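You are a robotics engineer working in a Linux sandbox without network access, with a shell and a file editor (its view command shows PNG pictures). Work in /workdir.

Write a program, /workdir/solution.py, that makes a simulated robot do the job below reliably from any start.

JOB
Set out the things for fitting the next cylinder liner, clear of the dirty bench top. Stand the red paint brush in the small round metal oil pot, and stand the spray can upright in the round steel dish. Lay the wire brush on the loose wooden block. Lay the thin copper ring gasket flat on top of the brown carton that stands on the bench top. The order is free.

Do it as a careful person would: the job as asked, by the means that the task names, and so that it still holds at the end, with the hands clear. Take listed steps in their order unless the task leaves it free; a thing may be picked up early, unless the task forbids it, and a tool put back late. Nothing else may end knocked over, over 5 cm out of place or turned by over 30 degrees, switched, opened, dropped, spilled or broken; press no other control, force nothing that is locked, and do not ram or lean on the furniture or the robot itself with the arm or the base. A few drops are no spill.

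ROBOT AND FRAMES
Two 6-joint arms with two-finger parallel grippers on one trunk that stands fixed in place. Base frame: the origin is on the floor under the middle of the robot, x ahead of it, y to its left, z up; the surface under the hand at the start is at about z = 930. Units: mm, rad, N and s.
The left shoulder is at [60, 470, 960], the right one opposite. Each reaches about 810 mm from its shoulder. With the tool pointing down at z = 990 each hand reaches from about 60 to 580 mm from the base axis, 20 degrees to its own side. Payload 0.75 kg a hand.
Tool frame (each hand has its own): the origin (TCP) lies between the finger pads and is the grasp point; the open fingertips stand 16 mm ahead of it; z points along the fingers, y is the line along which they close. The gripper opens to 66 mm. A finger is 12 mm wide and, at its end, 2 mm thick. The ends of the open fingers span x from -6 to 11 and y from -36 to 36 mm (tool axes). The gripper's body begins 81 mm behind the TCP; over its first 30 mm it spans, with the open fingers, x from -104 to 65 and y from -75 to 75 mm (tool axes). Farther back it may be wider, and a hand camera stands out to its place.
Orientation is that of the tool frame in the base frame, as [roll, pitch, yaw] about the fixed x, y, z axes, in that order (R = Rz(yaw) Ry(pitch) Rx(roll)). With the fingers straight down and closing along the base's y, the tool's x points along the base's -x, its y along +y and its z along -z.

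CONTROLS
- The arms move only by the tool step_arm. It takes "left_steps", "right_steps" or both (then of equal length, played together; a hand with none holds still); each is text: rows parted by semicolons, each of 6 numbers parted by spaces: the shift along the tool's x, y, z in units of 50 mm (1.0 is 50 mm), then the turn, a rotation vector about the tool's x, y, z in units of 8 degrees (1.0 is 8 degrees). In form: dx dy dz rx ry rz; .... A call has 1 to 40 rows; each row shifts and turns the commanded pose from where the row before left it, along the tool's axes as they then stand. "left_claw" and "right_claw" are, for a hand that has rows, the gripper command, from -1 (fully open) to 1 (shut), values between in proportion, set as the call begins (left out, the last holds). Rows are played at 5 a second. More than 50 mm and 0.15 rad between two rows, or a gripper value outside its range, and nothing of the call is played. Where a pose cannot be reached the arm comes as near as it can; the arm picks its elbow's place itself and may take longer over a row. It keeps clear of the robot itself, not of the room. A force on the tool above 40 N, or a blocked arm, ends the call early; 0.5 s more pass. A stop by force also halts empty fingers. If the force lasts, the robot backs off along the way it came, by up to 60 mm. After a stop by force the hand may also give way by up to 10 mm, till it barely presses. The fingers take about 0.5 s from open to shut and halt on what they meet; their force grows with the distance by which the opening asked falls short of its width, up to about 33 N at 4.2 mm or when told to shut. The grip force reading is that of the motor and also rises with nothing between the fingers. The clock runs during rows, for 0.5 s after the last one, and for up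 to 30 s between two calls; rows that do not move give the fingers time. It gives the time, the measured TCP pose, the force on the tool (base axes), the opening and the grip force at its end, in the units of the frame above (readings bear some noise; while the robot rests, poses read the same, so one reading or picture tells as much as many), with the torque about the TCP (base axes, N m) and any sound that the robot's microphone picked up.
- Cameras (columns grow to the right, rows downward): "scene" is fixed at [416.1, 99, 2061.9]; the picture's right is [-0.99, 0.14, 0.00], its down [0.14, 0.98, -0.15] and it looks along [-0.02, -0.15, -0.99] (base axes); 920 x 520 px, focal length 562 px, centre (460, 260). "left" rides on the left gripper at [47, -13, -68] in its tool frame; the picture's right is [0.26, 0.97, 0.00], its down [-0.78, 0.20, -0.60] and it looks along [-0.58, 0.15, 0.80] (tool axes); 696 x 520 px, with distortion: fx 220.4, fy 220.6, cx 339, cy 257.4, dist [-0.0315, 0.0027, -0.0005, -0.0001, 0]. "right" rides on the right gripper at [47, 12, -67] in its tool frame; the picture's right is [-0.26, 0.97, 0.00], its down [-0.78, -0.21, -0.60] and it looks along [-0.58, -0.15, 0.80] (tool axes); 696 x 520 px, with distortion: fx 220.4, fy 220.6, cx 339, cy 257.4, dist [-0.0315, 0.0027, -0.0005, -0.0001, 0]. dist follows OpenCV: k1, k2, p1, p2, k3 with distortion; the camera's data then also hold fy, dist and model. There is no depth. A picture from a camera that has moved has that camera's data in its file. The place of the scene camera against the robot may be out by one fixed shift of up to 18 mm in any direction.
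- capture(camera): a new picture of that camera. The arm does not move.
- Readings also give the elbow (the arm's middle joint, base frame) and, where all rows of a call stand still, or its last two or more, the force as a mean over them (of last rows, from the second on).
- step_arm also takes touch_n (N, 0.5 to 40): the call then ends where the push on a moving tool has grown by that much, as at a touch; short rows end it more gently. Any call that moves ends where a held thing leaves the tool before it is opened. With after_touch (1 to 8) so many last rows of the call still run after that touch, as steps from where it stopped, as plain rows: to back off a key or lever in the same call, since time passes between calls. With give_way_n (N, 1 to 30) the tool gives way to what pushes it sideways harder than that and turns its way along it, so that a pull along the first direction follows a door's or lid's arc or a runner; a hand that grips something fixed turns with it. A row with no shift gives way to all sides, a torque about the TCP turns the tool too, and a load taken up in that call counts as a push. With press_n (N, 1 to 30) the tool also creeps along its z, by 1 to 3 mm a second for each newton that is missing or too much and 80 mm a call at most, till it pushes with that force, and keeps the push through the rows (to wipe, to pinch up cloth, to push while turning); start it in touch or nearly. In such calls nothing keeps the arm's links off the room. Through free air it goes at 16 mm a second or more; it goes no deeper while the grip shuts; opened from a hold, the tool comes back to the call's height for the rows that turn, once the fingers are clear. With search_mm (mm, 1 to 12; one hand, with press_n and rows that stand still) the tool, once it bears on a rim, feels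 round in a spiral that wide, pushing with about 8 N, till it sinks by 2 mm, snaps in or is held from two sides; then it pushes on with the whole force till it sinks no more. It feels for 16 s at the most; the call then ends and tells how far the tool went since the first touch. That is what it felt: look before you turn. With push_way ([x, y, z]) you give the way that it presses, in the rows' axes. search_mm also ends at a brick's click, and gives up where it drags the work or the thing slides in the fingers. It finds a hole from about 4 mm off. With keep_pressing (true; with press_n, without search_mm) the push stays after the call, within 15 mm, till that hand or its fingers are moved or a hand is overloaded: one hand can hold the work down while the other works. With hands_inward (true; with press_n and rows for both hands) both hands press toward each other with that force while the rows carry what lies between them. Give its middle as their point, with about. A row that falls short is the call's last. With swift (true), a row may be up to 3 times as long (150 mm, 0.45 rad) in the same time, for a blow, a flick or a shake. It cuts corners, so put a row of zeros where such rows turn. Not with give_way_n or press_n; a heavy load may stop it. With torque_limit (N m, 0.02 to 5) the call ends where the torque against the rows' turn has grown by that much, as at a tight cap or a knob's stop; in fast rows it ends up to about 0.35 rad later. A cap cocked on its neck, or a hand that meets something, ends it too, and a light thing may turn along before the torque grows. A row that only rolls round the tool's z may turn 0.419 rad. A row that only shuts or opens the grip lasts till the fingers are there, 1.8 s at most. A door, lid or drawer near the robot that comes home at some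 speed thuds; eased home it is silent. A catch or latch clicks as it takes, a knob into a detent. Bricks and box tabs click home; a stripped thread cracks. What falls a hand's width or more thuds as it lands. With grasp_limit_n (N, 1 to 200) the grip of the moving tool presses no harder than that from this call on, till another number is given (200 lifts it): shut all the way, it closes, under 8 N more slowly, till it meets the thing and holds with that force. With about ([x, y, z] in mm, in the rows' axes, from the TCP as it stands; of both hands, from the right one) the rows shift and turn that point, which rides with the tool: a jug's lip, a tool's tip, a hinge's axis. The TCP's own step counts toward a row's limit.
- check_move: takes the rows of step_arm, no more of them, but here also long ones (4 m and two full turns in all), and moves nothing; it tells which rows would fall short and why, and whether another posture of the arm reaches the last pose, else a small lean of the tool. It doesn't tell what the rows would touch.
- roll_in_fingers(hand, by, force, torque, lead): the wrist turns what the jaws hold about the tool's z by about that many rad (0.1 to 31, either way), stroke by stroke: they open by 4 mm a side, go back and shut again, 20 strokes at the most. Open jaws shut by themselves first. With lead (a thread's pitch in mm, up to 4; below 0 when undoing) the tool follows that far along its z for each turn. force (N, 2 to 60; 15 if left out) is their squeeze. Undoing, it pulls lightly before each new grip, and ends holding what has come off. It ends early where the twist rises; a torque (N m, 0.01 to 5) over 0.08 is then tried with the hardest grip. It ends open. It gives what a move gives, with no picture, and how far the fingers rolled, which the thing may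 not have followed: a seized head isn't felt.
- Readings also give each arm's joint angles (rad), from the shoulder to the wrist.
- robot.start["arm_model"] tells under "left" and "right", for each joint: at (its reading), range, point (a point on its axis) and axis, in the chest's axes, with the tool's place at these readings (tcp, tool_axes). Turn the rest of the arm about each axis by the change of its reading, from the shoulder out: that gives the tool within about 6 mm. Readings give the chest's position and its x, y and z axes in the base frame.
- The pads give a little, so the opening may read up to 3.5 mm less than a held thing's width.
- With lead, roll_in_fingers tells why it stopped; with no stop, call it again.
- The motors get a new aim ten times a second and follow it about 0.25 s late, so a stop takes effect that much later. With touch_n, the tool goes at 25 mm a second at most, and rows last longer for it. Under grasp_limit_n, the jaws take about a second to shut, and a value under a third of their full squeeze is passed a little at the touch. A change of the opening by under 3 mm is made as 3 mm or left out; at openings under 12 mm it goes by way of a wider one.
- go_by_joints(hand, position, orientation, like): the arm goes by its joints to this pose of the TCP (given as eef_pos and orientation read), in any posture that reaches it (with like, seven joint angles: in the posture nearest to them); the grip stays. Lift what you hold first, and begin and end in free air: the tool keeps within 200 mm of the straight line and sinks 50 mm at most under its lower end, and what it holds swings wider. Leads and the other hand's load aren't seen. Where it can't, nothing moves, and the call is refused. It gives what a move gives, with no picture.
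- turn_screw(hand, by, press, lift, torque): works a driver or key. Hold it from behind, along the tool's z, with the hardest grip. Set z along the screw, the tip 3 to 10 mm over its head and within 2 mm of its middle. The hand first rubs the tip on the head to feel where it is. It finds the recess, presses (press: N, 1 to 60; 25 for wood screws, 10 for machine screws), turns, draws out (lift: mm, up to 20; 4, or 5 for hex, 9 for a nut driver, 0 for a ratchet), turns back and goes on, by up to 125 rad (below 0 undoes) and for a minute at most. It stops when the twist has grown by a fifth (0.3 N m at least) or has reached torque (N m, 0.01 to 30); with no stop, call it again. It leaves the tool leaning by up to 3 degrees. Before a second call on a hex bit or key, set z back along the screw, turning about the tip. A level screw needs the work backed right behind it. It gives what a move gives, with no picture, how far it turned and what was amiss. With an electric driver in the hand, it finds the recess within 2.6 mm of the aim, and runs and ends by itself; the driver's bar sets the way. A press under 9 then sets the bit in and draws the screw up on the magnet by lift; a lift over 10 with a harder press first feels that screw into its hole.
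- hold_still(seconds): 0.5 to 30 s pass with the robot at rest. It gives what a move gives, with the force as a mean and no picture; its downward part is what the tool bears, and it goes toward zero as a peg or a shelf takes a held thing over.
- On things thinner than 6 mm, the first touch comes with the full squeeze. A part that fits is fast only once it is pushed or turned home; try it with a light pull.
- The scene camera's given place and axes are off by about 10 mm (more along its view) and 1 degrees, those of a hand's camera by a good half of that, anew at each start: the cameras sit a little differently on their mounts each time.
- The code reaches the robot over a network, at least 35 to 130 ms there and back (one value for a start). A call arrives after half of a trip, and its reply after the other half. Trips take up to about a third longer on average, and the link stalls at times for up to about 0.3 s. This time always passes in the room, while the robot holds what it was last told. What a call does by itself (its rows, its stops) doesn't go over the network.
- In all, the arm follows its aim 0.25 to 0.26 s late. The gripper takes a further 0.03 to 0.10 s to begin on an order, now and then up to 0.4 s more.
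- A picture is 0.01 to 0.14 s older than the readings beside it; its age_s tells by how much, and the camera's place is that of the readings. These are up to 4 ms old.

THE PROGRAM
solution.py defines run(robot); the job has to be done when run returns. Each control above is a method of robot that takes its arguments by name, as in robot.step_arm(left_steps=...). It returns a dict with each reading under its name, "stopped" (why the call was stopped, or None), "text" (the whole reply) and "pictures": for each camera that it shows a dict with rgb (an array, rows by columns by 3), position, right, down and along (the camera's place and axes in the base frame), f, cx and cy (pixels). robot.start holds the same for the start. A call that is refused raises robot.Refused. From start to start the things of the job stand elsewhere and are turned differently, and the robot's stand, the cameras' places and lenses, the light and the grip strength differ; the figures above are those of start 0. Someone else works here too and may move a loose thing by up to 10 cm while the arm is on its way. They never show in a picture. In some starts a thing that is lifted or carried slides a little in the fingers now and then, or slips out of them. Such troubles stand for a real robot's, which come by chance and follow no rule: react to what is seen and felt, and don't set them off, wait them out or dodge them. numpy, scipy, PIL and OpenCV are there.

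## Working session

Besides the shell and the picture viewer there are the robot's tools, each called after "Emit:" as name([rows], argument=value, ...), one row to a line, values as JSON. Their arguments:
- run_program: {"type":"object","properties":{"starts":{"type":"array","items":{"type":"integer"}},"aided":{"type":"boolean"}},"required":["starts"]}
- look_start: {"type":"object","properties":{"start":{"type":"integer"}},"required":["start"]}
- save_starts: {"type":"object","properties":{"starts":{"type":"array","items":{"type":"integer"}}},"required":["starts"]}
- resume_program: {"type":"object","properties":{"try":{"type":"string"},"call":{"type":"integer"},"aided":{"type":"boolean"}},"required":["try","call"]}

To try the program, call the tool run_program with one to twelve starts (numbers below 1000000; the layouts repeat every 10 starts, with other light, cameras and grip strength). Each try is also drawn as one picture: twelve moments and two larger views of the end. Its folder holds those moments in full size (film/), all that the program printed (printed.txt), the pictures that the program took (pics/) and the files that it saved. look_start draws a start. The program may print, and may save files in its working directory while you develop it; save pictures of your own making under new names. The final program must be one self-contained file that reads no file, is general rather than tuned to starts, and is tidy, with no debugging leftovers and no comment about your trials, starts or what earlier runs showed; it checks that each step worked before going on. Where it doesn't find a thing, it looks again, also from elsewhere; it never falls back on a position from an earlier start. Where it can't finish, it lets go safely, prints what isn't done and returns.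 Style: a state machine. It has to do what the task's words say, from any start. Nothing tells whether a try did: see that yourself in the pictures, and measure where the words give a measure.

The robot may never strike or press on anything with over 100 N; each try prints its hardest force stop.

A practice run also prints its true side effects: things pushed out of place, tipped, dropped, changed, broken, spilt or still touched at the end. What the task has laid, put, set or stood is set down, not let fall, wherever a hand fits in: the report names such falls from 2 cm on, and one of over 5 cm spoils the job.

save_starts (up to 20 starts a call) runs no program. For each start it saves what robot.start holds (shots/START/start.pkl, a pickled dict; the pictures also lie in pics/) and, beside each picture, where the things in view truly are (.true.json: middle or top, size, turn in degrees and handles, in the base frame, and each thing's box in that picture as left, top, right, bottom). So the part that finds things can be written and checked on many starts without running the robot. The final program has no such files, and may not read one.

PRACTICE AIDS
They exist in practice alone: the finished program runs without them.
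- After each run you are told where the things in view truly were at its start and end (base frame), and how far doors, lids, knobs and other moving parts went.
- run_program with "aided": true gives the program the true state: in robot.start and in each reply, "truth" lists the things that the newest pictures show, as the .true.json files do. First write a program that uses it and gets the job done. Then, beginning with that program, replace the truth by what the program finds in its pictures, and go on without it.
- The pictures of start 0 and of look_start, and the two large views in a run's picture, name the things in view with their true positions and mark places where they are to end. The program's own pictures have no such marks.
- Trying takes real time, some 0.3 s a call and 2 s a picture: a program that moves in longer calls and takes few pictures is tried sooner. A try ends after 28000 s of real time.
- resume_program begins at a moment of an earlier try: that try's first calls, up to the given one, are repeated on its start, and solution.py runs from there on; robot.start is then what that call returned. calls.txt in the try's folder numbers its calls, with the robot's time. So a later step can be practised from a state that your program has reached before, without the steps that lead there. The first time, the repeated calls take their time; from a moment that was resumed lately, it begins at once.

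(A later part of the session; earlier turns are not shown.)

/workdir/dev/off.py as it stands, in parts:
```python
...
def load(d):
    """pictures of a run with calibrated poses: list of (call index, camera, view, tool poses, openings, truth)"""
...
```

```bash
cd /workdir && cat src/60_errands.py src/80_machine.py
```

```text
# --------------------------------------------------------------------------
# Errands: the ways to grip each thing and to set it down
# --------------------------------------------------------------------------

PAD = shift(3, 0, 2)
BOTH_WAYS = (0.0, np.pi)


def grip_at(point, heading, tilt, roll=0.0):
    """The tool pose that has the middle of its pads at a point."""
    return tool_pose(point, heading, tilt, roll) @ inverse(PAD)


def clear_of(height, tool, gap):
    """The tool pose raised or lowered till its fingers end this gap above a height."""
    return shift(z=height + gap - apply(tool, finger_points(0))[:, 2].min()) @ tool


@dataclass
class Plan:
    """One of an errand's grasps or goals, and the path that leads to the place before it."""

    cost: float = np.inf
    arm: Arm = None
    choice: int = None
    path: np.ndarray = None


class Errand:
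    """Grip a thing, carry it and set it down. Grasps and goals are tool poses, each with a cost."""

    thing = target = None
    opening = parting = Arm.OPEN    # of the fingers on their way in, and on their way out
    widths = None                   # the openings at which the fingers hold the thing
    standoff = 70.0                 # how far behind the grasp the hand stops to look
    rises = (15, 30, 45, 60, 90)    # of the load above its goal
    level = True                    # whether the load has to keep level on its way
    press = 2.0                     # how far the hand is sent on once the load has landed
    brushes = ()                    # what the load may touch on its way

    def grasps(self, world):
        raise NotImplementedError

    def goals(self, world, tool, grip):
        raise NotImplementedError

    def holds(self, arm):
        return not self.widths or self.widths[0] <= arm.opening <= self.widths[1]

    def seated(self, grip):
        """The thing's pose in the tool frame once the fingers have centred it."""
        return grip

    def way_in(self, arm, tool):
        return arm.line(arm.solve(tool @ shift(z=-self.standoff)), tool)

    def plan_grasp(self, world, arms):
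        """The cheapest grasp from which the thing can also be set down."""
        options = []
        for arm, (choice, (cost, tool)) in itertools.product(arms, enumerate(self.grasps(world))):
            if arm.slack(arm.solve(tool)) > 0:
                cost += world.strain(arm, self.way_in(arm, tool), self.opening, (self.thing, BENCH) + self.brushes)
                options.append((cost, choice, arm, tool))
        best = Plan()
        for cost, choice, arm, tool in sorted(options, key=lambda option: option[0]):
            if cost >= best.cost:
                break
            way = self.way_in(arm, tool)
            cost += self.plan_carry(world, arm, way[-1], inverse(tool) @ world.poses[self.thing], best.cost - cost).cost
            if cost < best.cost:
                extra, path = world.reach(arm, way[0], self.opening)
                if cost + extra < best.cost:
                    best = Plan(cost + extra, arm, choice, path)
        return best

    def plan_carry(self, world, arm, joints, grip, limit=np.inf):
        """The cheapest goal for the thing as it lies in the fingers."""
        tool, load, near = arm.forward(joints), (self.thing, grip), (self.thing, self.target, BENCH)
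        width, options = np.mean(self.widths or self.opening), []
        for choice, (cost, goal) in enumerate(self.goals(world, tool, grip)):
            if arm.slack(arm.solve(goal)) > 0:
                options.append((cost + world.strain(arm, self.way_in(arm, goal), self.parting, near), choice, goal))
        best = Plan(limit)
        for cost, choice, goal in sorted(options, key=lambda option: option[0]):
            climb = np.subtract(*(apply(pose @ grip, self.thing.hull)[:, 2].min() for pose in (goal, tool)))
            for rise in self.rises:
                total = cost + (rise - self.rises[0]) / 10
                if total >= best.cost:
                    break
                lift = arm.line(joints, shift(z=max(climb + rise, 0)) @ tool)
                lower = arm.line(arm.solve(shift(z=rise) @ goal), goal)
                total += world.strain(arm, lift, width, near + self.brushes)
                total += world.strain(arm, lower, width, near, load)
                if total >= best.cost:
                    continue
                if self.level:
                    way = arm.line(lift[-1], arm.forward(lower[0]))
                    total += world.strain(arm, way, width, self.brushes, load)
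                else:
                    extra, way = world.route(arm, lift[-1], lower[0], width, load)
                    total += extra
                total += 0.5 * np.abs(lower[0] - joints).max()
                if total < best.cost:
                    best = Plan(total, arm, choice, np.r_[lift, way])
        return best if best.arm else Plan()


class StandCan(Errand):
    """The can is too wide for the fingers, so they take its collar from the side, below the button."""

    thing, target, widths, standoff, rises = CAN, DISH, (28.0, 46.0), 80.0, (42, 57, 72)
    COLLAR, FLOOR = 184.0, 14.0

    def grasps(self, world):
        collar = world.poses[CAN][:3] @ [0, 0, self.COLLAR, 1]
        return [(3 * abs(tilt - 1.1) + (roll > 0), grip_at(collar, heading, tilt, roll))
                for heading in np.radians(range(-90, 121, 15)) for tilt in (0.7, 0.9, 1.1, 1.3) for roll in BOTH_WAYS]

    def goals(self, world, tool, grip):
        floor = shift(*world.poses[DISH][:3, 3] + self.FLOOR * UP)
        return [(0.0, floor @ turn_z(angle) @ inverse(grip)) for angle in np.radians(range(-90, 91, 15))]


class StandPaintBrush(Errand):
    """The brush is turned bristles down and left leaning a little against the pot's rim."""

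    thing, target, widths, level, rises = PAINT_BRUSH, POT, (8.0, 28.0), False, (78,)
    opening, parting = 44.0, 40.0
    HOLD, FLOOR, FOOT, LEAN = -35.0, 1.5, 23.0, np.radians(3)

    def grasps(self, world):
        pose = world.poses[PAINT_BRUSH]
        point = pose[:3] @ [self.HOLD, 0, 6.5, 1]
        return [(3 * abs(tilt - 0.3), clear_of(point[2] - 6.5, grip_at(point, bearing(pose[:, 0]), tilt, roll), 1.0))
                for tilt in np.radians(range(-15, 46, 15)) for roll in BOTH_WAYS]

    def goals(self, world, tool, grip):
        floor = shift(*world.poses[POT][:3, 3] + self.FLOOR * UP)
        leaning = shift(self.FOOT) @ turn_y(np.pi / 2 + self.LEAN)
        return [(0.0, floor @ turn_z(side) @ leaning @ turn_x(face) @ shift(-88, 0, -6.5) @ inverse(grip))
                for side in np.radians(range(0, 360, 15)) for face in BOTH_WAYS]


class LayWireBrush(Errand):
    """The brush is held across its head, where it balances, and laid along the block."""

    thing, target, widths, opening, parting = WIRE_BRUSH, BLOCK, (20.0, 36.0), 48.0, 39.0
    HOLD = 30.0

    def grasps(self, world):
        pose = world.poses[WIRE_BRUSH]
        return [(2 * abs(tilt), grip_at(pose[:3] @ [self.HOLD, 0, 36, 1], bearing(pose[:, 0]), tilt, roll))
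                for tilt in np.radians(range(-60, 61, 15)) for roll in BOTH_WAYS]

    def goals(self, world, tool, grip):
        return [(abs(aside) / 3, world.poses[BLOCK] @ turn_z(way) @ shift(-15, aside, BLOCK.height) @ inverse(grip))
                for way in BOTH_WAYS for aside in (0, -4, 4)]


class DrawRingOut(Errand):
    """The ring is too thin to lift off the bench, so it is first slid part way over the edge."""

    thing, widths, opening, parting, rises, press, brushes = RING, (4.0, 14.0), 30.0, 30.0, (4,), 0.0, (BENCH, CARTON, BLOCK)
    BAND, OVERHANG = 91.0, 42.0

    def grasps(self, world):
        pose = world.poses[RING]
        return [(4 * abs(side - np.pi) + 3 * abs(tilt),
                 clear_of(BENCH, grip_at((pose @ turn_z(side))[:3] @ [self.BAND, 0, 0, 1],
                                         side + np.pi / 2, tilt, roll), -2.0))
                for side in np.radians(range(120, 241, 20)) for tilt in np.radians(range(-40, 41, 20))
                for roll in BOTH_WAYS]

    def goals(self, world, tool, grip):
        ring = (tool @ grip)[:3, 3]
        return [(0.0, shift(world.edge + 96 - self.OVERHANG, ring[1], BENCH) @ inverse(grip))]


class LayRing(Errand):
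    """The overhanging band is pinched by its faces; the fingers stay beside the carton as they lay it."""

    thing, target, widths, opening, parting = RING, CARTON, (0.7, 5.0), 36.0, 24.0
    standoff, rises, press = 45.0, (30, 45), 0.0
    HOLD, PITCH = 95.0, np.radians(4)

    def grasps(self, world):
        pose = world.poses[RING]
        return [(3 * abs(heading), grip_at((pose @ turn_z(heading))[:3] @ [2 - self.HOLD, 0, 1, 1],
                                           heading, np.pi / 2, roll))
                for heading in np.radians(range(-30, 31, 10)) for roll in (np.pi / 2, -np.pi / 2)]

    def goals(self, world, tool, grip):
        carton, roll = world.poses[CARTON], np.sign(tool_pose((0, 0, 0), 0, np.pi / 2, np.pi / 2)[2, 1] * tool[2, 1]) * np.pi / 2
        return [(6 * abs(askew), carton @ turn_z(side + askew)
                 @ grip_at((-95 / np.cos(askew) - 19, 0, CARTON.height + 12), 0, np.pi / 2 - self.PITCH, roll))
                for side in np.radians(range(0, 360, 90)) for askew in np.radians(range(-30, 31, 10))]


class CentreRing(Errand):
    """The fingertips push the ring by its overhanging rim to the middle of the carton."""

    thing, target, opening, parting = RING, CARTON, 20.0, 20.0
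    standoff, rises, press, brushes = 30.0, (0,), 0.0, (CARTON,)

    def grasps(self, world):
        ring = world.poses[RING][:3, 3]
        heading = bearing(world.poses[CARTON][:3, 3] - ring)
        return [(3 * abs(tilt - 1.2) + 10 * abs(askew), shift(*ring) @ turn_z(heading + askew)
                 @ tool_pose((-101, 0, 1), 0, tilt, roll) @ shift(-4, 0, -16))
                for tilt in (1.0, 1.1, 1.2, 1.3) for askew in (0, -0.2, 0.2) for roll in BOTH_WAYS]

    def goals(self, world, tool, grip):
        way = (world.poses[CARTON] - tool @ grip)[:2, 3]
        return [(0.0, shift(*way * (1 + 2 / np.linalg.norm(way))) @ tool)]


def open_errands(world):
    """The next errand for each thing that is not yet in its place."""
    poses, errands = world.poses, []

    def off(thing, target):
        return np.linalg.norm((poses[thing] - poses[target])[:2, 3])

    if off(CAN, DISH) > 42:
        errands.append(StandCan())
    if abs(poses[PAINT_BRUSH][2, 0]) < 0.6:
        errands.append(StandPaintBrush())
    if poses[WIRE_BRUSH][2, 3] < BENCH + 30:
        errands.append(LayWireBrush())
    if poses[RING][2, 3] < BENCH + 60:
        errands.append(LayRing() if world.edge + 96 - poses[RING][0, 3] > 30 else DrawRingOut())
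    elif off(RING, CARTON) > 10:
        errands.append(CentreRing())
    return errands


# --------------------------------------------------------------------------
# The state machine
# --------------------------------------------------------------------------

class State(enum.Enum):
    PREPARE, SURVEY, CHOOSE, APPROACH, GRASP, CARRY, SET_DOWN, RELEASE, RECOVER, FINISH, END = range(11)


class Machine:
    TRIES = 6
    FAST, STEADY, SLOW, CREEP = 36.0, 18.0, 9.0, 3.0
    STANCES = [(340, 250, 0, 0, 0), (370, 165, 0, 0, 80), (390, 155, 0, 0, -80),
               (440, 160, 35, 45, 0), (450, 165, -35, 45, 0), (420, 155, 0, 0, 0)]

    def __init__(self, robot):
        self.robot = robot
        self.arms = [Arm(robot, "left"), Arm(robot, "right")]
        self.world, self.calibration = World(), Calibration(self.arms)
        self.sight = Sight(robot, self.arms, self.calibration, self.world)
        self.tries = collections.Counter()
        self.errand = self.plan = self.arm = self.grip = None

    def run(self, state=State.PREPARE):
        while state is not State.END:
            try:
                state = getattr(self, state.name.lower())()
            except (Setback, self.robot.Refused) as setback:
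                print(f"{state.name.lower()}: {setback}")
                self.tries[State.RECOVER] += 1
                state = State.RECOVER if self.tries[State.RECOVER] < 20 else State.END

    def travel(self, arm, joints, **options):
        cost, path = self.world.reach(arm, joints, arm.opening)
        if path is None:
            raise Setback(f"the {arm.side} arm has no free way")
        arm.trim[:] = 0
        arm.follow(path, self.FAST, **options)

    def move(self, pose, pace, **options):
        path = self.arm.line(self.arm.goal, pose)
        if self.arm.slack(path) < -0.05:
            raise Setback("the hand cannot get there")
        self.arm.follow(path, pace, **options)

    def park(self):
        for arm in self.arms:
            parked = arm.drawn_in(1.15 * arm.outward)
            if np.abs(arm.goal - parked).max() > 0.05:
                self.travel(arm, parked)

    def calibrate(self, arm):
        for reach, height, askew, tilt, roll in self.STANCES:
            stance = tool_pose((reach, 0, BENCH + height - arm.shoulder[2]), *np.radians([askew, tilt, roll]))
            options = [arm.solve(shift(*arm.shoulder) @ turn_z(-swing * arm.outward) @ stance)
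                       for swing in (0.5, 0.7, 0.3, 0.9, 1.1, 0.1, -0.1)]
            ways = [self.world.reach(arm, joints, arm.OPEN, margin=35) for joints in options]
            cost, path = min(ways, key=lambda way: round(way[0], 0))
            if path is not None:
                arm.follow(path, self.FAST)
                arm.rest()
                self.calibration.add(arm, self.sight.capture(arm))

    def prepare(self):
        for arm in self.arms:
            self.arm = arm
            self.move(shift(z=max(BENCH + 270 - arm.pose[2, 3], 1)) @ arm.pose, self.STEADY, opening=arm.OPEN)
            arm.follow(arm.swing(arm.goal, arm.drawn_in(arm.goal[0]), arm.drawn_in(1.15 * arm.outward)), self.FAST)
        for arm in self.arms:
            self.sight.survey()
            self.calibrate(arm)
            self.park()
        return State.SURVEY

    def survey(self):
        self.park()
        self.sight.survey()
        return State.CHOOSE

    def choose(self):
        for errand in open_errands(self.world):
            if self.tries[type(errand)] < self.TRIES:
                self.errand, self.plan = errand, errand.plan_grasp(self.world, self.arms)
                if self.plan.arm:
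                    self.tries[type(errand)] += 1
                    self.arm = self.plan.arm
                    return State.APPROACH
        return State.FINISH

    def approach(self):
        errand, arm = self.errand, self.arm
        arm.trim[:] = 0
        arm.follow(self.plan.path, self.FAST, opening=errand.opening)
        before = self.world.poses[errand.thing]
        self.sight.follow(errand.thing, arm)
        if apart(before, self.world.poses[errand.thing], 80) < 12:
            return State.GRASP
        self.plan = errand.plan_grasp(self.world, [arm])
        return State.APPROACH if self.plan.arm else State.SURVEY

    def grasp(self):
        errand, arm = self.errand, self.arm
        tool = errand.grasps(self.world)[self.plan.choice][1]
        self.move(tool @ shift(z=-22), self.SLOW)
        arm.settle()
        self.sight.follow(errand.thing, arm)
        self.move(tool, self.CREEP * 2)
        if errand.widths:
            arm.rest(3, opening=0)
            if not errand.holds(arm):
                raise Setback(f"the fingers missed the {errand.thing.name}")
        self.grip = errand.seated(inverse(arm.pose) @ self.world.poses[errand.thing])
        return State.CARRY

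    def carry(self):
        errand, arm = self.errand, self.arm
        self.plan = errand.plan_carry(self.world, arm, arm.goal, self.grip)
        if not self.plan.arm:
            raise Setback(f"there is no way to set the {errand.thing.name} down")
        arm.follow(self.plan.path, self.SLOW if errand.level else self.STEADY)
        if not errand.holds(arm):
            raise Setback(f"the {errand.thing.name} slipped")
        if errand.target:
            before = self.world.poses[errand.target]
            self.sight.follow(errand.target, arm)
            if apart(before, self.world.poses[errand.target], 80) > 12:
                return State.CARRY
        return State.SET_DOWN

    def set_down(self):
        errand, arm = self.errand, self.arm
        goal = errand.goals(self.world, arm.forward(arm.goal), self.grip)[self.plan.choice][1]
        if errand.rises[0] > 10:
            self.move(shift(z=errand.rises[0] - 5) @ goal, self.SLOW)
            arm.settle()
            self.move(shift(z=8) @ goal, self.SLOW)
            self.sight.follow(errand.thing, arm)
        self.move(shift(z=-errand.press) @ goal, self.CREEP)
        self.sight.follow(errand.thing, arm)
        return State.RELEASE

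    def release(self):
        errand, arm = self.errand, self.arm
        arm.rest(3, opening=errand.parting)
        self.sight.follow(errand.thing, arm)
        self.move(arm.forward(arm.goal) @ shift(z=-errand.standoff), self.SLOW)
        self.grip = None
        return State.SURVEY

    def recover(self):
        errand, arm = self.errand, self.arm
        self.sight.follow(errand.thing, arm)
        arm.rest(3, opening=errand.opening)
        self.move(arm.forward(arm.goal) @ shift(z=-40), self.SLOW)
        return State.SURVEY

    def finish(self):
        self.park()
        for errand in open_errands(self.world):
            print(f"Not done: {errand.thing.name}")
        return State.END


def run(robot):
    Machine(robot).run()
```

```bash
cd /workdir && for f in mk.sh harness.py trace.py truthsight.py off.py pics.py lay.py plan0.py x1.py fr.py; do echo "#### $f"; cat dev/$f; done; ls runs; ls shots/0 shots/0/pics; cat shots/0/pics/*scene*.true.json | head -c 3000
```

```text
#### mk.sh
#!/bin/bash
# usage: mk.sh [extra dev files]  -> builds solution.py from src + harness + extras + trace
cd /workdir; cat src/*.py dev/harness.py $(for f in "$@"; do echo dev/$f; done) dev/trace.py > solution.py; python3 -c "import solution"
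#### harness.py


# ---- development harness (not part of the final program)
import pickle as _pickle, sys as _sys, traceback as _tb, time as _time
np.set_printoptions(precision=2, suppress=True, linewidth=220)
class _Recorder:
    def __init__(s, robot):
        s._r = robot; s.Refused = robot.Refused; s.start = robot.start; s.log = [('start', {}, s._slim(robot.start))]; s.known = {}
        s._note(robot.start)
    def _slim(s, r):
        e = {k: v for k, v in r.items() if k not in ('pictures', 'text')}
        e['pictures'] = {c: dict(p) for c, p in r.get('pictures', {}).items()}
        return e
    def _note(s, r):
        for t in r.get('truth', []) or []: s.known[t['name']] = t
    def __getattr__(s, name):
        def call(**k):
            try: r = getattr(s._r, name)(**k)
            except s.Refused as e:
                s.log.append((name, k, {'refused': str(e)})); raise
            e = s._slim(r); e['mark'] = s.__dict__.get('mark'); s.log.append((name, k, e)); s._note(r); return r
        return call
_OUT = []
def say(*a):
    _OUT.append(' '.join(str(x) for x in a))
def _wrap(main):
    def run(robot):
        rec = _Recorder(robot); t0 = _time.process_time()
        try: main(rec)
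        except Exception:
            say(_tb.format_exc()); print(_tb.format_exc()[-1200:])
        finally:
            say('cpu', _time.process_time() - t0)
            _pickle.dump(rec.log, open('log.pkl', 'wb')); open('notes.txt', 'w').write('\n'.join(_OUT) + '\n')
    return run
#### trace.py

import io as _io, os as _os, json as _json, glob as _glob, types as _types
_SNAPS={}
class _P(_pickle.Pickler):
    def persistent_id(s,o):
        if isinstance(o,_Recorder): return ('robot',)
        if isinstance(o,Thing): return ('thing',o.name)
        if isinstance(o,type) and globals().get(o.__name__) is o and o.__module__==__name__: return ('class',o.__name__)
        if isinstance(o,np.ndarray) and o.size>100000:
            _BIG[id(o)]=o; return ('big',id(o))
_BIG={}
class _U(_pickle.Unpickler):
    def persistent_load(s,k):
        if k[0]=='robot': return s.robot
        if k[0]=='big': return s.big[k[1]]
        if k[0]=='class': return globals()[k[1]]
        return [t for t in list(globals().values()) if isinstance(t,Thing) and t.name==k[1]][0]
def _snap(m,name):
    if not _os.path.exists('/workdir/dev/SNAP'): return
    b=_io.BytesIO(); _P(b).dump(m); _SNAPS[len(m.robot.log)-1+m.robot.base]=(name,b.getvalue(),dict(m.robot.known))
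def _trace():
    def wrap_state(name):
        f=getattr(Machine,name)
        def g(self):
            say('==',name,len(self.robot.log)-1+self.robot.base,type(self.errand).__name__,self.arm.side if self.arm else '')
            self.robot.mark=(name,type(self.errand).__name__); _snap(self,name)
            try: return f(self)
            except Setback as e:
                say('!! SETBACK',name,e); raise
        setattr(Machine,name,g)
    for s in State:
        if hasattr(Machine,s.name.lower()): wrap_state(s.name.lower())
    play=Arm.play
    def p(a,stops,**k):
        try: return play(a,stops,**k)
        finally:
            P=a.pose; T=a.forward(stops[-1]); a.robot.log[-1][2]['model']=dict(side=a.side,pose=P,goal=np.array(stops[-1]),aim=a.solve(a.aim),read=a.read_joints(),trend=a.trend.copy(),trim=a.trim.copy(),offsets=a.offsets.copy(),rows=len(stops))
            say('  ',len(a.robot.log)-1+a.robot.base,a.side[0],len(stops),'t',a.reading['time_s'],P[:3,3].round(1),'err',(P[:3,3]-T[:3,3]).round(1),np.degrees(to_vector(P@inverse(T))[3:]).round(1),'F',a.read('wrist_force'),'w',a.opening,a.read('grasp_force'),a.reading.get('stopped') or '',a.reading.get('sound',''))
    Arm.play=p
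_trace()
def main(robot):
    robot.base=0
    if 'arm_model' not in robot.start or robot.start['time_s']>0:
        cfg=_json.load(open('/workdir/dev/resume.json')); snaps,big=_pickle.load(open(_glob.glob('/workdir/runs/'+cfg['run']+'*')[0]+'/snaps.pkl','rb'))
        name,data,known=snaps[cfg['call']]; u=_U(_io.BytesIO(data)); u.robot=robot; u.big=big; m=u.load(); robot.known.update(known); robot.base=cfg['call']
        go=(lambda: experiment(m)) if 'experiment' in globals() else (lambda: m.run(State[name.upper()]))
    else:
        m=Machine(robot); go=m.run
    try: go()
    finally:
        _pickle.dump(dict(scene=m.calibration.scene_pose(),arms={a.side:(a.offsets,a.mount,a.lens) for a in m.arms}),open('cal.pkl','wb'))
        if _SNAPS: _pickle.dump((_SNAPS,_BIG),open('snaps.pkl','wb'))
run=_wrap(main)
#### truthsight.py

NAMES={'paint brush':PAINT_BRUSH,'oil pot':POT,'spray can':CAN,'steel parts dish':DISH,'wire brush':WIRE_BRUSH,'wooden block':BLOCK,'copper gasket':RING,'liner seals box':CARTON}
TNAME={v:k for k,v in NAMES.items()}
VALVES=Thing('valves',Solid(0,25,70,0,0,190))
def truth_pose(t):
    th=NAMES[t['name']]; c=np.array(t['centre'],float)
    if th in(PAINT_BRUSH,WIRE_BRUSH) and t['tilt']>3 and t.get('handles'):
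        d=c-np.array(t['handles'][0]); R=turn_z(bearing(d))@turn_y(np.arctan2(-d[2],np.hypot(d[0],d[1])))
    else: R=turn_z(0 if th in(POT,CAN,DISH,RING) else np.radians(t['yaw']))
    h=199 if th is CAN else th.height
    P=shift(*c)@R@shift(z=-h/2)
    if t['tilt']<1 and abs(P[2,3]-BENCH)<1.6: P[2,3]=BENCH
    return P
class Sight:
    def __init__(s,robot,arms,cal,world): s.robot,s.arms,s.cal,s.world=robot,arms,cal,world
    def capture(s,arm=None):
        if arm is None:
            v=View(s.robot.capture(camera='scene')['pictures']['scene']); return v if s.cal.given is None else v.at(s.cal.scene_pose())
        v=View(s.robot.capture(camera=arm.side)['pictures'][arm.side]); return v.at(arm.camera_pose(arm.read_joints(),arm.offsets,arm.mount))
    def survey(s):
        s.cal.draw_chart(s.capture())
        for n,th in NAMES.items(): s.world.poses[th]=truth_pose(s.robot.known[n])
        if not np.isfinite(s.world.edge):
            s.world.edge=s.world.poses[CARTON][0,3]-320; s.world.poses[VALVES]=shift(s.world.edge+312,s.world.poses[CARTON][1,3]-515,BENCH)
    def follow(s,thing,arm):
        s.capture(); s.capture(arm); t=s.robot.known[TNAME[thing]]; say('    truth',t['name'],t['centre'],t['yaw'],t['tilt'],t['foot_top_z'],t.get('handles',''))
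        s.world.poses[thing]=truth_pose(t)
#### off.py
import sys,pickle,glob,json,time
src=''.join(open(f).read() for f in sorted(glob.glob('/workdir/src/*.py'))); exec(src)
np.set_printoptions(precision=2,suppress=True,linewidth=200)
class Rb: pass
def load(d):
    """pictures of a run with calibrated poses: list of (call index, camera, view, tool poses, openings, truth)"""
    d=glob.glob('/workdir/runs/'+d+'*')[0]
    L=pickle.load(open(d+'/log.pkl','rb')); C=pickle.load(open(d+'/cal.pkl','rb'))
    r=Rb(); r.start=L[0][2]; arms={s:Arm(r,s) for s in('left','right')}; out=[]; known={}
    for s,a in arms.items(): a.offsets,a.mount,a.lens=C['arms'][s]
    for i,(n,k,rep) in enumerate(L):
        if 'left_eef_pos' in rep:
            for a in arms.values(): a.reading=rep
        for t in rep.get('truth',[]) or []: known[t['name']]=t
        for c,p in rep.get('pictures',{}).items():
            v=View(p); v=v.at(C['scene']) if c=='scene' else v.at(arms[c].camera_pose(arms[c].read_joints(),arms[c].offsets,arms[c].mount))
            out.append(dict(i=i,cam=c,view=v,tool={s:a.pose for s,a in arms.items()},q={s:a.joints for s,a in arms.items()},w={s:a.opening for s,a in arms.items()},truth=dict(known)))
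    return out,arms
def plane(view,o,u,v,ur,vr,k=4,grid=10):
    U,V=np.meshgrid(np.arange(ur[0],ur[1],1/k),np.arange(vr[1],vr[0],-1/k))
    im=sample(view.rgb,view.project(np.array(o)+U[...,None]*np.array(u)+V[...,None]*np.array(v)),cv2.INTER_CUBIC)
    im=(255*(im/255)**0.7).astype(np.uint8)
    for a in range(int(np.ceil(ur[0]/grid))*grid,ur[1],grid):
        for b in range(int(np.ceil(vr[0]/grid))*grid,vr[1],grid):
            cv2.circle(im,(int((a-ur[0])*k),int((vr[1]-b)*k)),1,(0,255,0) if a and b%50 else (0,255,255),-1)
        if a%(2*grid)==0: cv2.putText(im,str(a),(int((a-ur[0])*k)-8,10),0,0.35,(255,255,0),1)
    for b in range(int(np.ceil(vr[0]/grid))*grid,vr[1],grid):
        if b%(2*grid)==0: cv2.putText(im,str(b),(0,int((vr[1]-b)*k)+3),0,0.35,(255,255,0),1)
    return im
def show(rows,f='/workdir/dev/h.png'):
    def pad(i,h,w): return cv2.copyMakeBorder(i,0,h-i.shape[0],0,w-i.shape[1],0)
    R=[np.hstack([pad(i,max(j.shape[0] for j in r),i.shape[1]) for i in r]) for r in rows]
    cv2.imwrite(f,np.vstack([pad(r,r.shape[0],max(x.shape[1] for x in R)) for r in R])[:,:,::-1])
#### pics.py
import sys,pickle,cv2,numpy as np,glob
# pics.py run scale cols idx...: montage of logged pictures by log index
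L=pickle.load(open(glob.glob(f'/workdir/runs/{sys.argv[1]}*')[0]+'/log.pkl','rb')); sc=float(sys.argv[2]); cols=int(sys.argv[3]); ims=[]
for i in map(int,sys.argv[4:]):
    for c,p in L[i][2].get('pictures',{}).items():
        im=cv2.resize(np.ascontiguousarray(np.asarray(p['rgb'],np.uint8)[:,:,::-1]),None,fx=sc,fy=sc,interpolation=cv2.INTER_AREA); cv2.putText(im,str(i),(5,20),0,0.7,(0,255,255),2); ims.append(im)
W=max(i.shape[1] for i in ims); ims=[cv2.copyMakeBorder(i,0,0,0,W-i.shape[1],0) for i in ims]
while len(ims)%cols: ims.append(ims[0]*0)
cv2.imwrite('/workdir/dev/h.png',np.vstack([np.hstack(ims[i:i+cols]) for i in range(0,len(ims),cols)]))
#### lay.py
exec(open('/workdir/dev/off.py').read())
ims=[]
for s in map(int,sys.argv[1:]):
    d=pickle.load(open(f'/workdir/shots/{s}/start.pkl','rb')); v=View(d['pictures']['scene'])
    im=plane(v,(0,0,945),(0,-1,0),(1,0,0),(-700,700),(150,950),k=0.65,grid=100); cv2.putText(im,str(s),(20,40),0,1,(255,255,0),2); ims.append(im)
show([ims[i:i+2] for i in range(0,len(ims),2)])
#### plan0.py
exec(open('/workdir/dev/off.py').read())
NAMES={'paint brush':PAINT_BRUSH,'oil pot':POT,'spray can':CAN,'steel parts dish':DISH,'wire brush':WIRE_BRUSH,'wooden block':BLOCK,'copper gasket':RING,'liner seals box':CARTON}
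def start_world(s):
    r=Rb(); r.start=pickle.load(open(f'/workdir/shots/{s}/start.pkl','rb')); arms=[Arm(r,k) for k in('left','right')]
    w=World()
    for t in json.load(open(f'/workdir/shots/{s}/pics/000_scene.true.json'))['things']:
        if t['name'] in NAMES:
            th=NAMES[t['name']]; w.poses[th]=shift(*t['centre'][:2],BENCH)@turn_z(0 if th in(POT,CAN,DISH,RING) else np.radians(t['yaw']))
    w.edge=w.poses[CARTON][0,3]-320
    for a in arms: a.goal=a.drawn_in(1.15*a.outward)
    return w,arms
def simulate(w,arms,errands,quiet=False):
    tot=[]
    for e in errands:
        t=time.time(); p=e.plan_grasp(w,arms)
        if not p.arm: print('  ',type(e).__name__,'NO PLAN'); tot.append(np.inf); continue
        G=e.grasps(w)[p.choice][1]; grip=inverse(G)@w.poses[e.thing]; c=e.plan_carry(w,p.arm,p.arm.solve(G),grip); P=e.goals(w,G,grip)[c.choice][1]
        w.poses[e.thing]=P@grip; tot.append(p.cost)
        if e.thing is RING: w.poses[RING]=shift(*w.poses[RING][:2,3],BENCH+(70 if e.target else 0))
        f=lambda T:'h%4.0f t%3.0f xz%+.1f'%(np.degrees(bearing(T[:,2])),np.degrees(np.arccos(-T[2,2])),T[2,0])
        if not quiet: print('  ',type(e).__name__[:12].ljust(12),p.arm.side[0],'cost %4.1f %4.1f'%(p.cost,c.cost),f(G),np.degrees(p.arm.solve(G)).round().astype(int),'->',f(P),np.degrees(p.arm.solve(P)).round().astype(int),'%.1fs'%(time.time()-t))
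    return tot
if __name__=='__main__':
  for s in range(10):
    w,arms=start_world(s); print(s)
    simulate(w,arms,[StandCan(),StandPaintBrush(),LayWireBrush(),DrawRingOut(),LayRing(),CentreRing()])
#### x1.py

def tr(m,n,tag=''): 
    t=m.robot.known[n]; P=m.arm.pose; say('      T',tag,t['centre'],'yaw',t['yaw'],'tilt',t['tilt'],t['foot_top_z'],'in tool',apply(inverse(P),[t['centre']])[0].round(1),'w',m.arm.opening)
def experiment(m):
    a=m.arm; G0=a.forward(a.goal); roll=np.sign(tool_pose((0,0,0),0,np.pi/2,np.pi/2)[2,1]*G0[2,1])*np.pi/2
    for hold,dz,side in ((103,0,0),(101,0,0),(99,0,0),(97,0,0),(93,0,0),(90,0,0),(86,0,0),(105,0,0),(100,0,0)):
        c=np.array(m.robot.known['copper gasket']['centre'])
        G=tool_pose((c[0]-hold,c[1],931+dz),0,np.pi/2,roll)@shift(x=-3)
        m.move(G,9); a.settle(1.0); a.rest(3,opening=0); tr(m,'copper gasket','hold %d shut'%hold)
        m.move(shift(z=55)@G,9); a.rest(8); tr(m,'copper gasket','up')
        m.move(G,9); a.rest(3,opening=25); m.move(G@shift(z=-10),9)
#### fr.py
import sys,pickle,glob; sys.path.insert(0,'/workdir')
import numpy as np, importlib
src=''.join(open(f).read() for f in sorted(glob.glob('/workdir/src/*.py'))); exec(src)
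np.set_printoptions(precision=2,suppress=True,linewidth=200)
class R: pass
def moves(d):
    L=pickle.load(open(d+'/log.pkl','rb')); r=R(); r.start=L[0][2]; arms={s:Arm(r,s) for s in('left','right')}; out=[]
    for i,(n,k,rep) in enumerate(L[1:]):
        if n!='step_arm': continue
        for s,a in arms.items():
            if s+'_steps' in k:
                q0=a.read_joints(); qs=[a.aimed_joints()]
                for row in k[s+'_steps'].split(';'):
                    v=np.array(row.split(),float); a.aim=a.aim@from_vector(np.r_[v[:3]*50,np.radians(v[3:]*8)]); qs.append(a.solve(a.aim,qs[-1]))
                a.reading=rep
                if a.trouble(): a.aim=a.read_pose(); out.append(None); continue
                q=a.read_joints(); el,w,t=a.links(q)
                out.append(dict(i=i+1,s=s,q=q,dq=qs[-1]-q,mv=q-q0,last=qs[-1]-qs[max(0,len(qs)-5)],rw=np.hypot(*(w[:2,3]-a.shoulder[:2])),re=np.hypot(*(w[:2,3]-el[:2,3])),n=len(qs)-1))
    return out
if __name__=='__main__':
    M=[]
    for d in sys.argv[1:]:
        for m in moves(d):
            if m is None: continue
            M.append(m)
    for j in range(6):
        for sg in(1,-1):
            S=[m for m in M if sg*m['mv'][j]>0.04 and sg*m['last'][j]>0.005]
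            print(j,sg,sorted([(int(m['rw']),round(float(np.degrees(m['dq'][j])),2)) for m in S]))
002_start0
003_start18
003_start28
003_start8
004_start0
005_start0
006_start0
007_start1
007_start2
007_start3
007_start4
008_start3
009_start3
shots/0:
pics
start.pkl

shots/0/pics:
000_left.json
000_left.png
000_left.true.json
000_right.json
000_right.png
000_right.true.json
000_scene.json
000_scene.png
000_scene.true.json
{"time_s": 0.0, "things": [{"name": "paint brush", "centre": [347.0, -174.0, 937.0], "size": [176.0, 41.0, 13.0], "yaw": 8.0, "tilt": 0, "foot_top_z": [930.0, 943.0], "handles": [[296.0, -181.0, 936.0]], "box": [429, 174, 516, 212]}, {"name": "oil pot", "centre": [565.0, -173.0, 960.0], "size": [88.0, 88.0, 60.0], "yaw": 83.0, "tilt": 0, "foot_top_z": [930.0, 990.0], "box": [340, 179, 389, 228]}, {"name": "spray can", "centre": [415.0, -399.0, 1029.0], "size": [65.0, 65.0, 199.0], "yaw": 47.0, "tilt": 0, "foot_top_z": [930.0, 1129.0], "box": [401, 45, 439, 107]}, {"name": "steel parts dish", "centre": [559.0, -346.0, 951.0], "size": [150.0, 146.0, 42.0], "yaw": -3.0, "tilt": 0, "foot_top_z": [930.0, 972.0], "box": [319, 85, 393, 156]}, {"name": "wire brush", "centre": [490.0, 290.0, 950.0], "size": [266.0, 30.0, 40.0], "yaw": 0.0, "tilt": 0, "foot_top_z": [930.0, 970.0], "handles": [[414.0, 290.0, 963.0]], "box": [367, 417, 508, 452]}, {"name": "wooden block", "centre": [545.0, 171.0, 950.0], "size": [235.0, 50.0, 40.0], "yaw": 161.0, "tilt": 0, "foot_top_z": [930.0, 970.0], "box": [337, 352, 462, 399]}, {"name": "copper gasket", "centre": [380.0, 0.0, 931.0], "size": [192.0, 192.0, 2.0], "yaw": -90.0, "tilt": 0, "foot_top_z": [930.0, 932.0], "box": [423, 230, 518, 324]}, {"name": "liner seals box", "centre": [590.0, 0.0, 965.0], "size": [190.0, 190.0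, 70.0], "yaw": -90.0, "tilt": 0, "foot_top_z": [930.0, 1000.0], "box": [306, 234, 420, 348]}, {"name": "spray button", "centre": [416.0, -399.0, 1138.0], "handles": [[415.0, -399.0, 1143.0]], "moves": "slides", "axis": [0.0, 0.0, -1.0], "now": -0.0, "shut_open": [0.0, 4.0], "box": [399, 34, 428, 52]}, {"name": "spanner drawer", "centre": [422.0, -335.0, 800.0], "handles": [[251.0, -335.0, 810.0]], "moves": "slides", "axis": [-1.0, 0.0, 0.0], "now": 0.0, "shut_open": [0.0, 340.0]}, {"name": "head nut", "centre": [550.0, -470.0, 940.0], "size": [35.0, 30.0, 20.0], "yaw": -90.0, "tilt": 0, "foot_top_z": [930.0, 950.0], "box": [347, 59, 364, 79]}]}
```

View /workdir/start0/pics/000_scene.png

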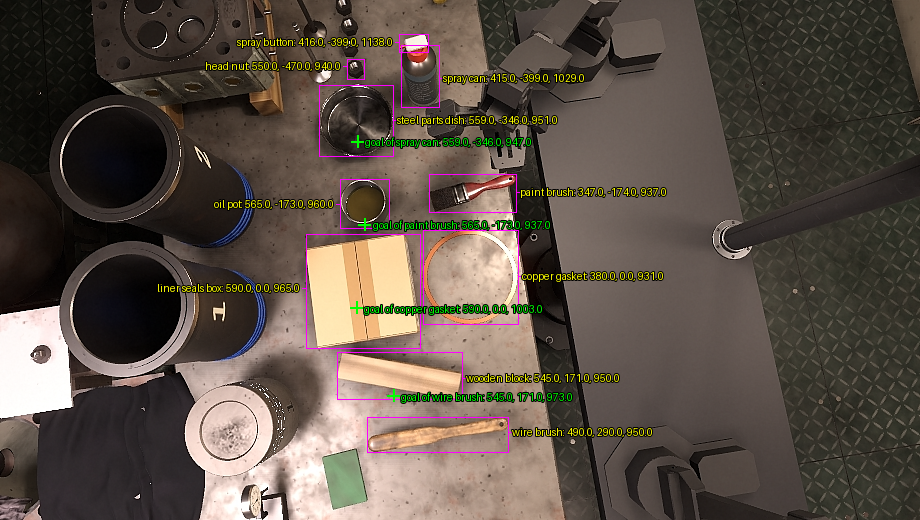

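```bash
cd /workdir && python3 - <<'E'
import cv2,numpy as np,pickle
for part,ss in enumerate(([1,2,3,4,5,6],[7,8,9,10,11,12],[13,14,15,16,17,19])):
    ims=[]
    for s in ss:
        d=pickle.load(open(f'shots/{s}/start.pkl','rb')); im=np.ascontiguousarray(np.asarray(d['pictures']['scene']['rgb'],np.uint8)[:,:,::-1]); cv2.putText(im,str(s),(860,40),0,1,(0,255,255),2); ims.append(im)
    cv2.imwrite(f'dev/m{part}.png',np.vstack([np.hstack(ims[i:i+2]) for i in range(0,6,2)]))
E
```

```text
(no output)
```

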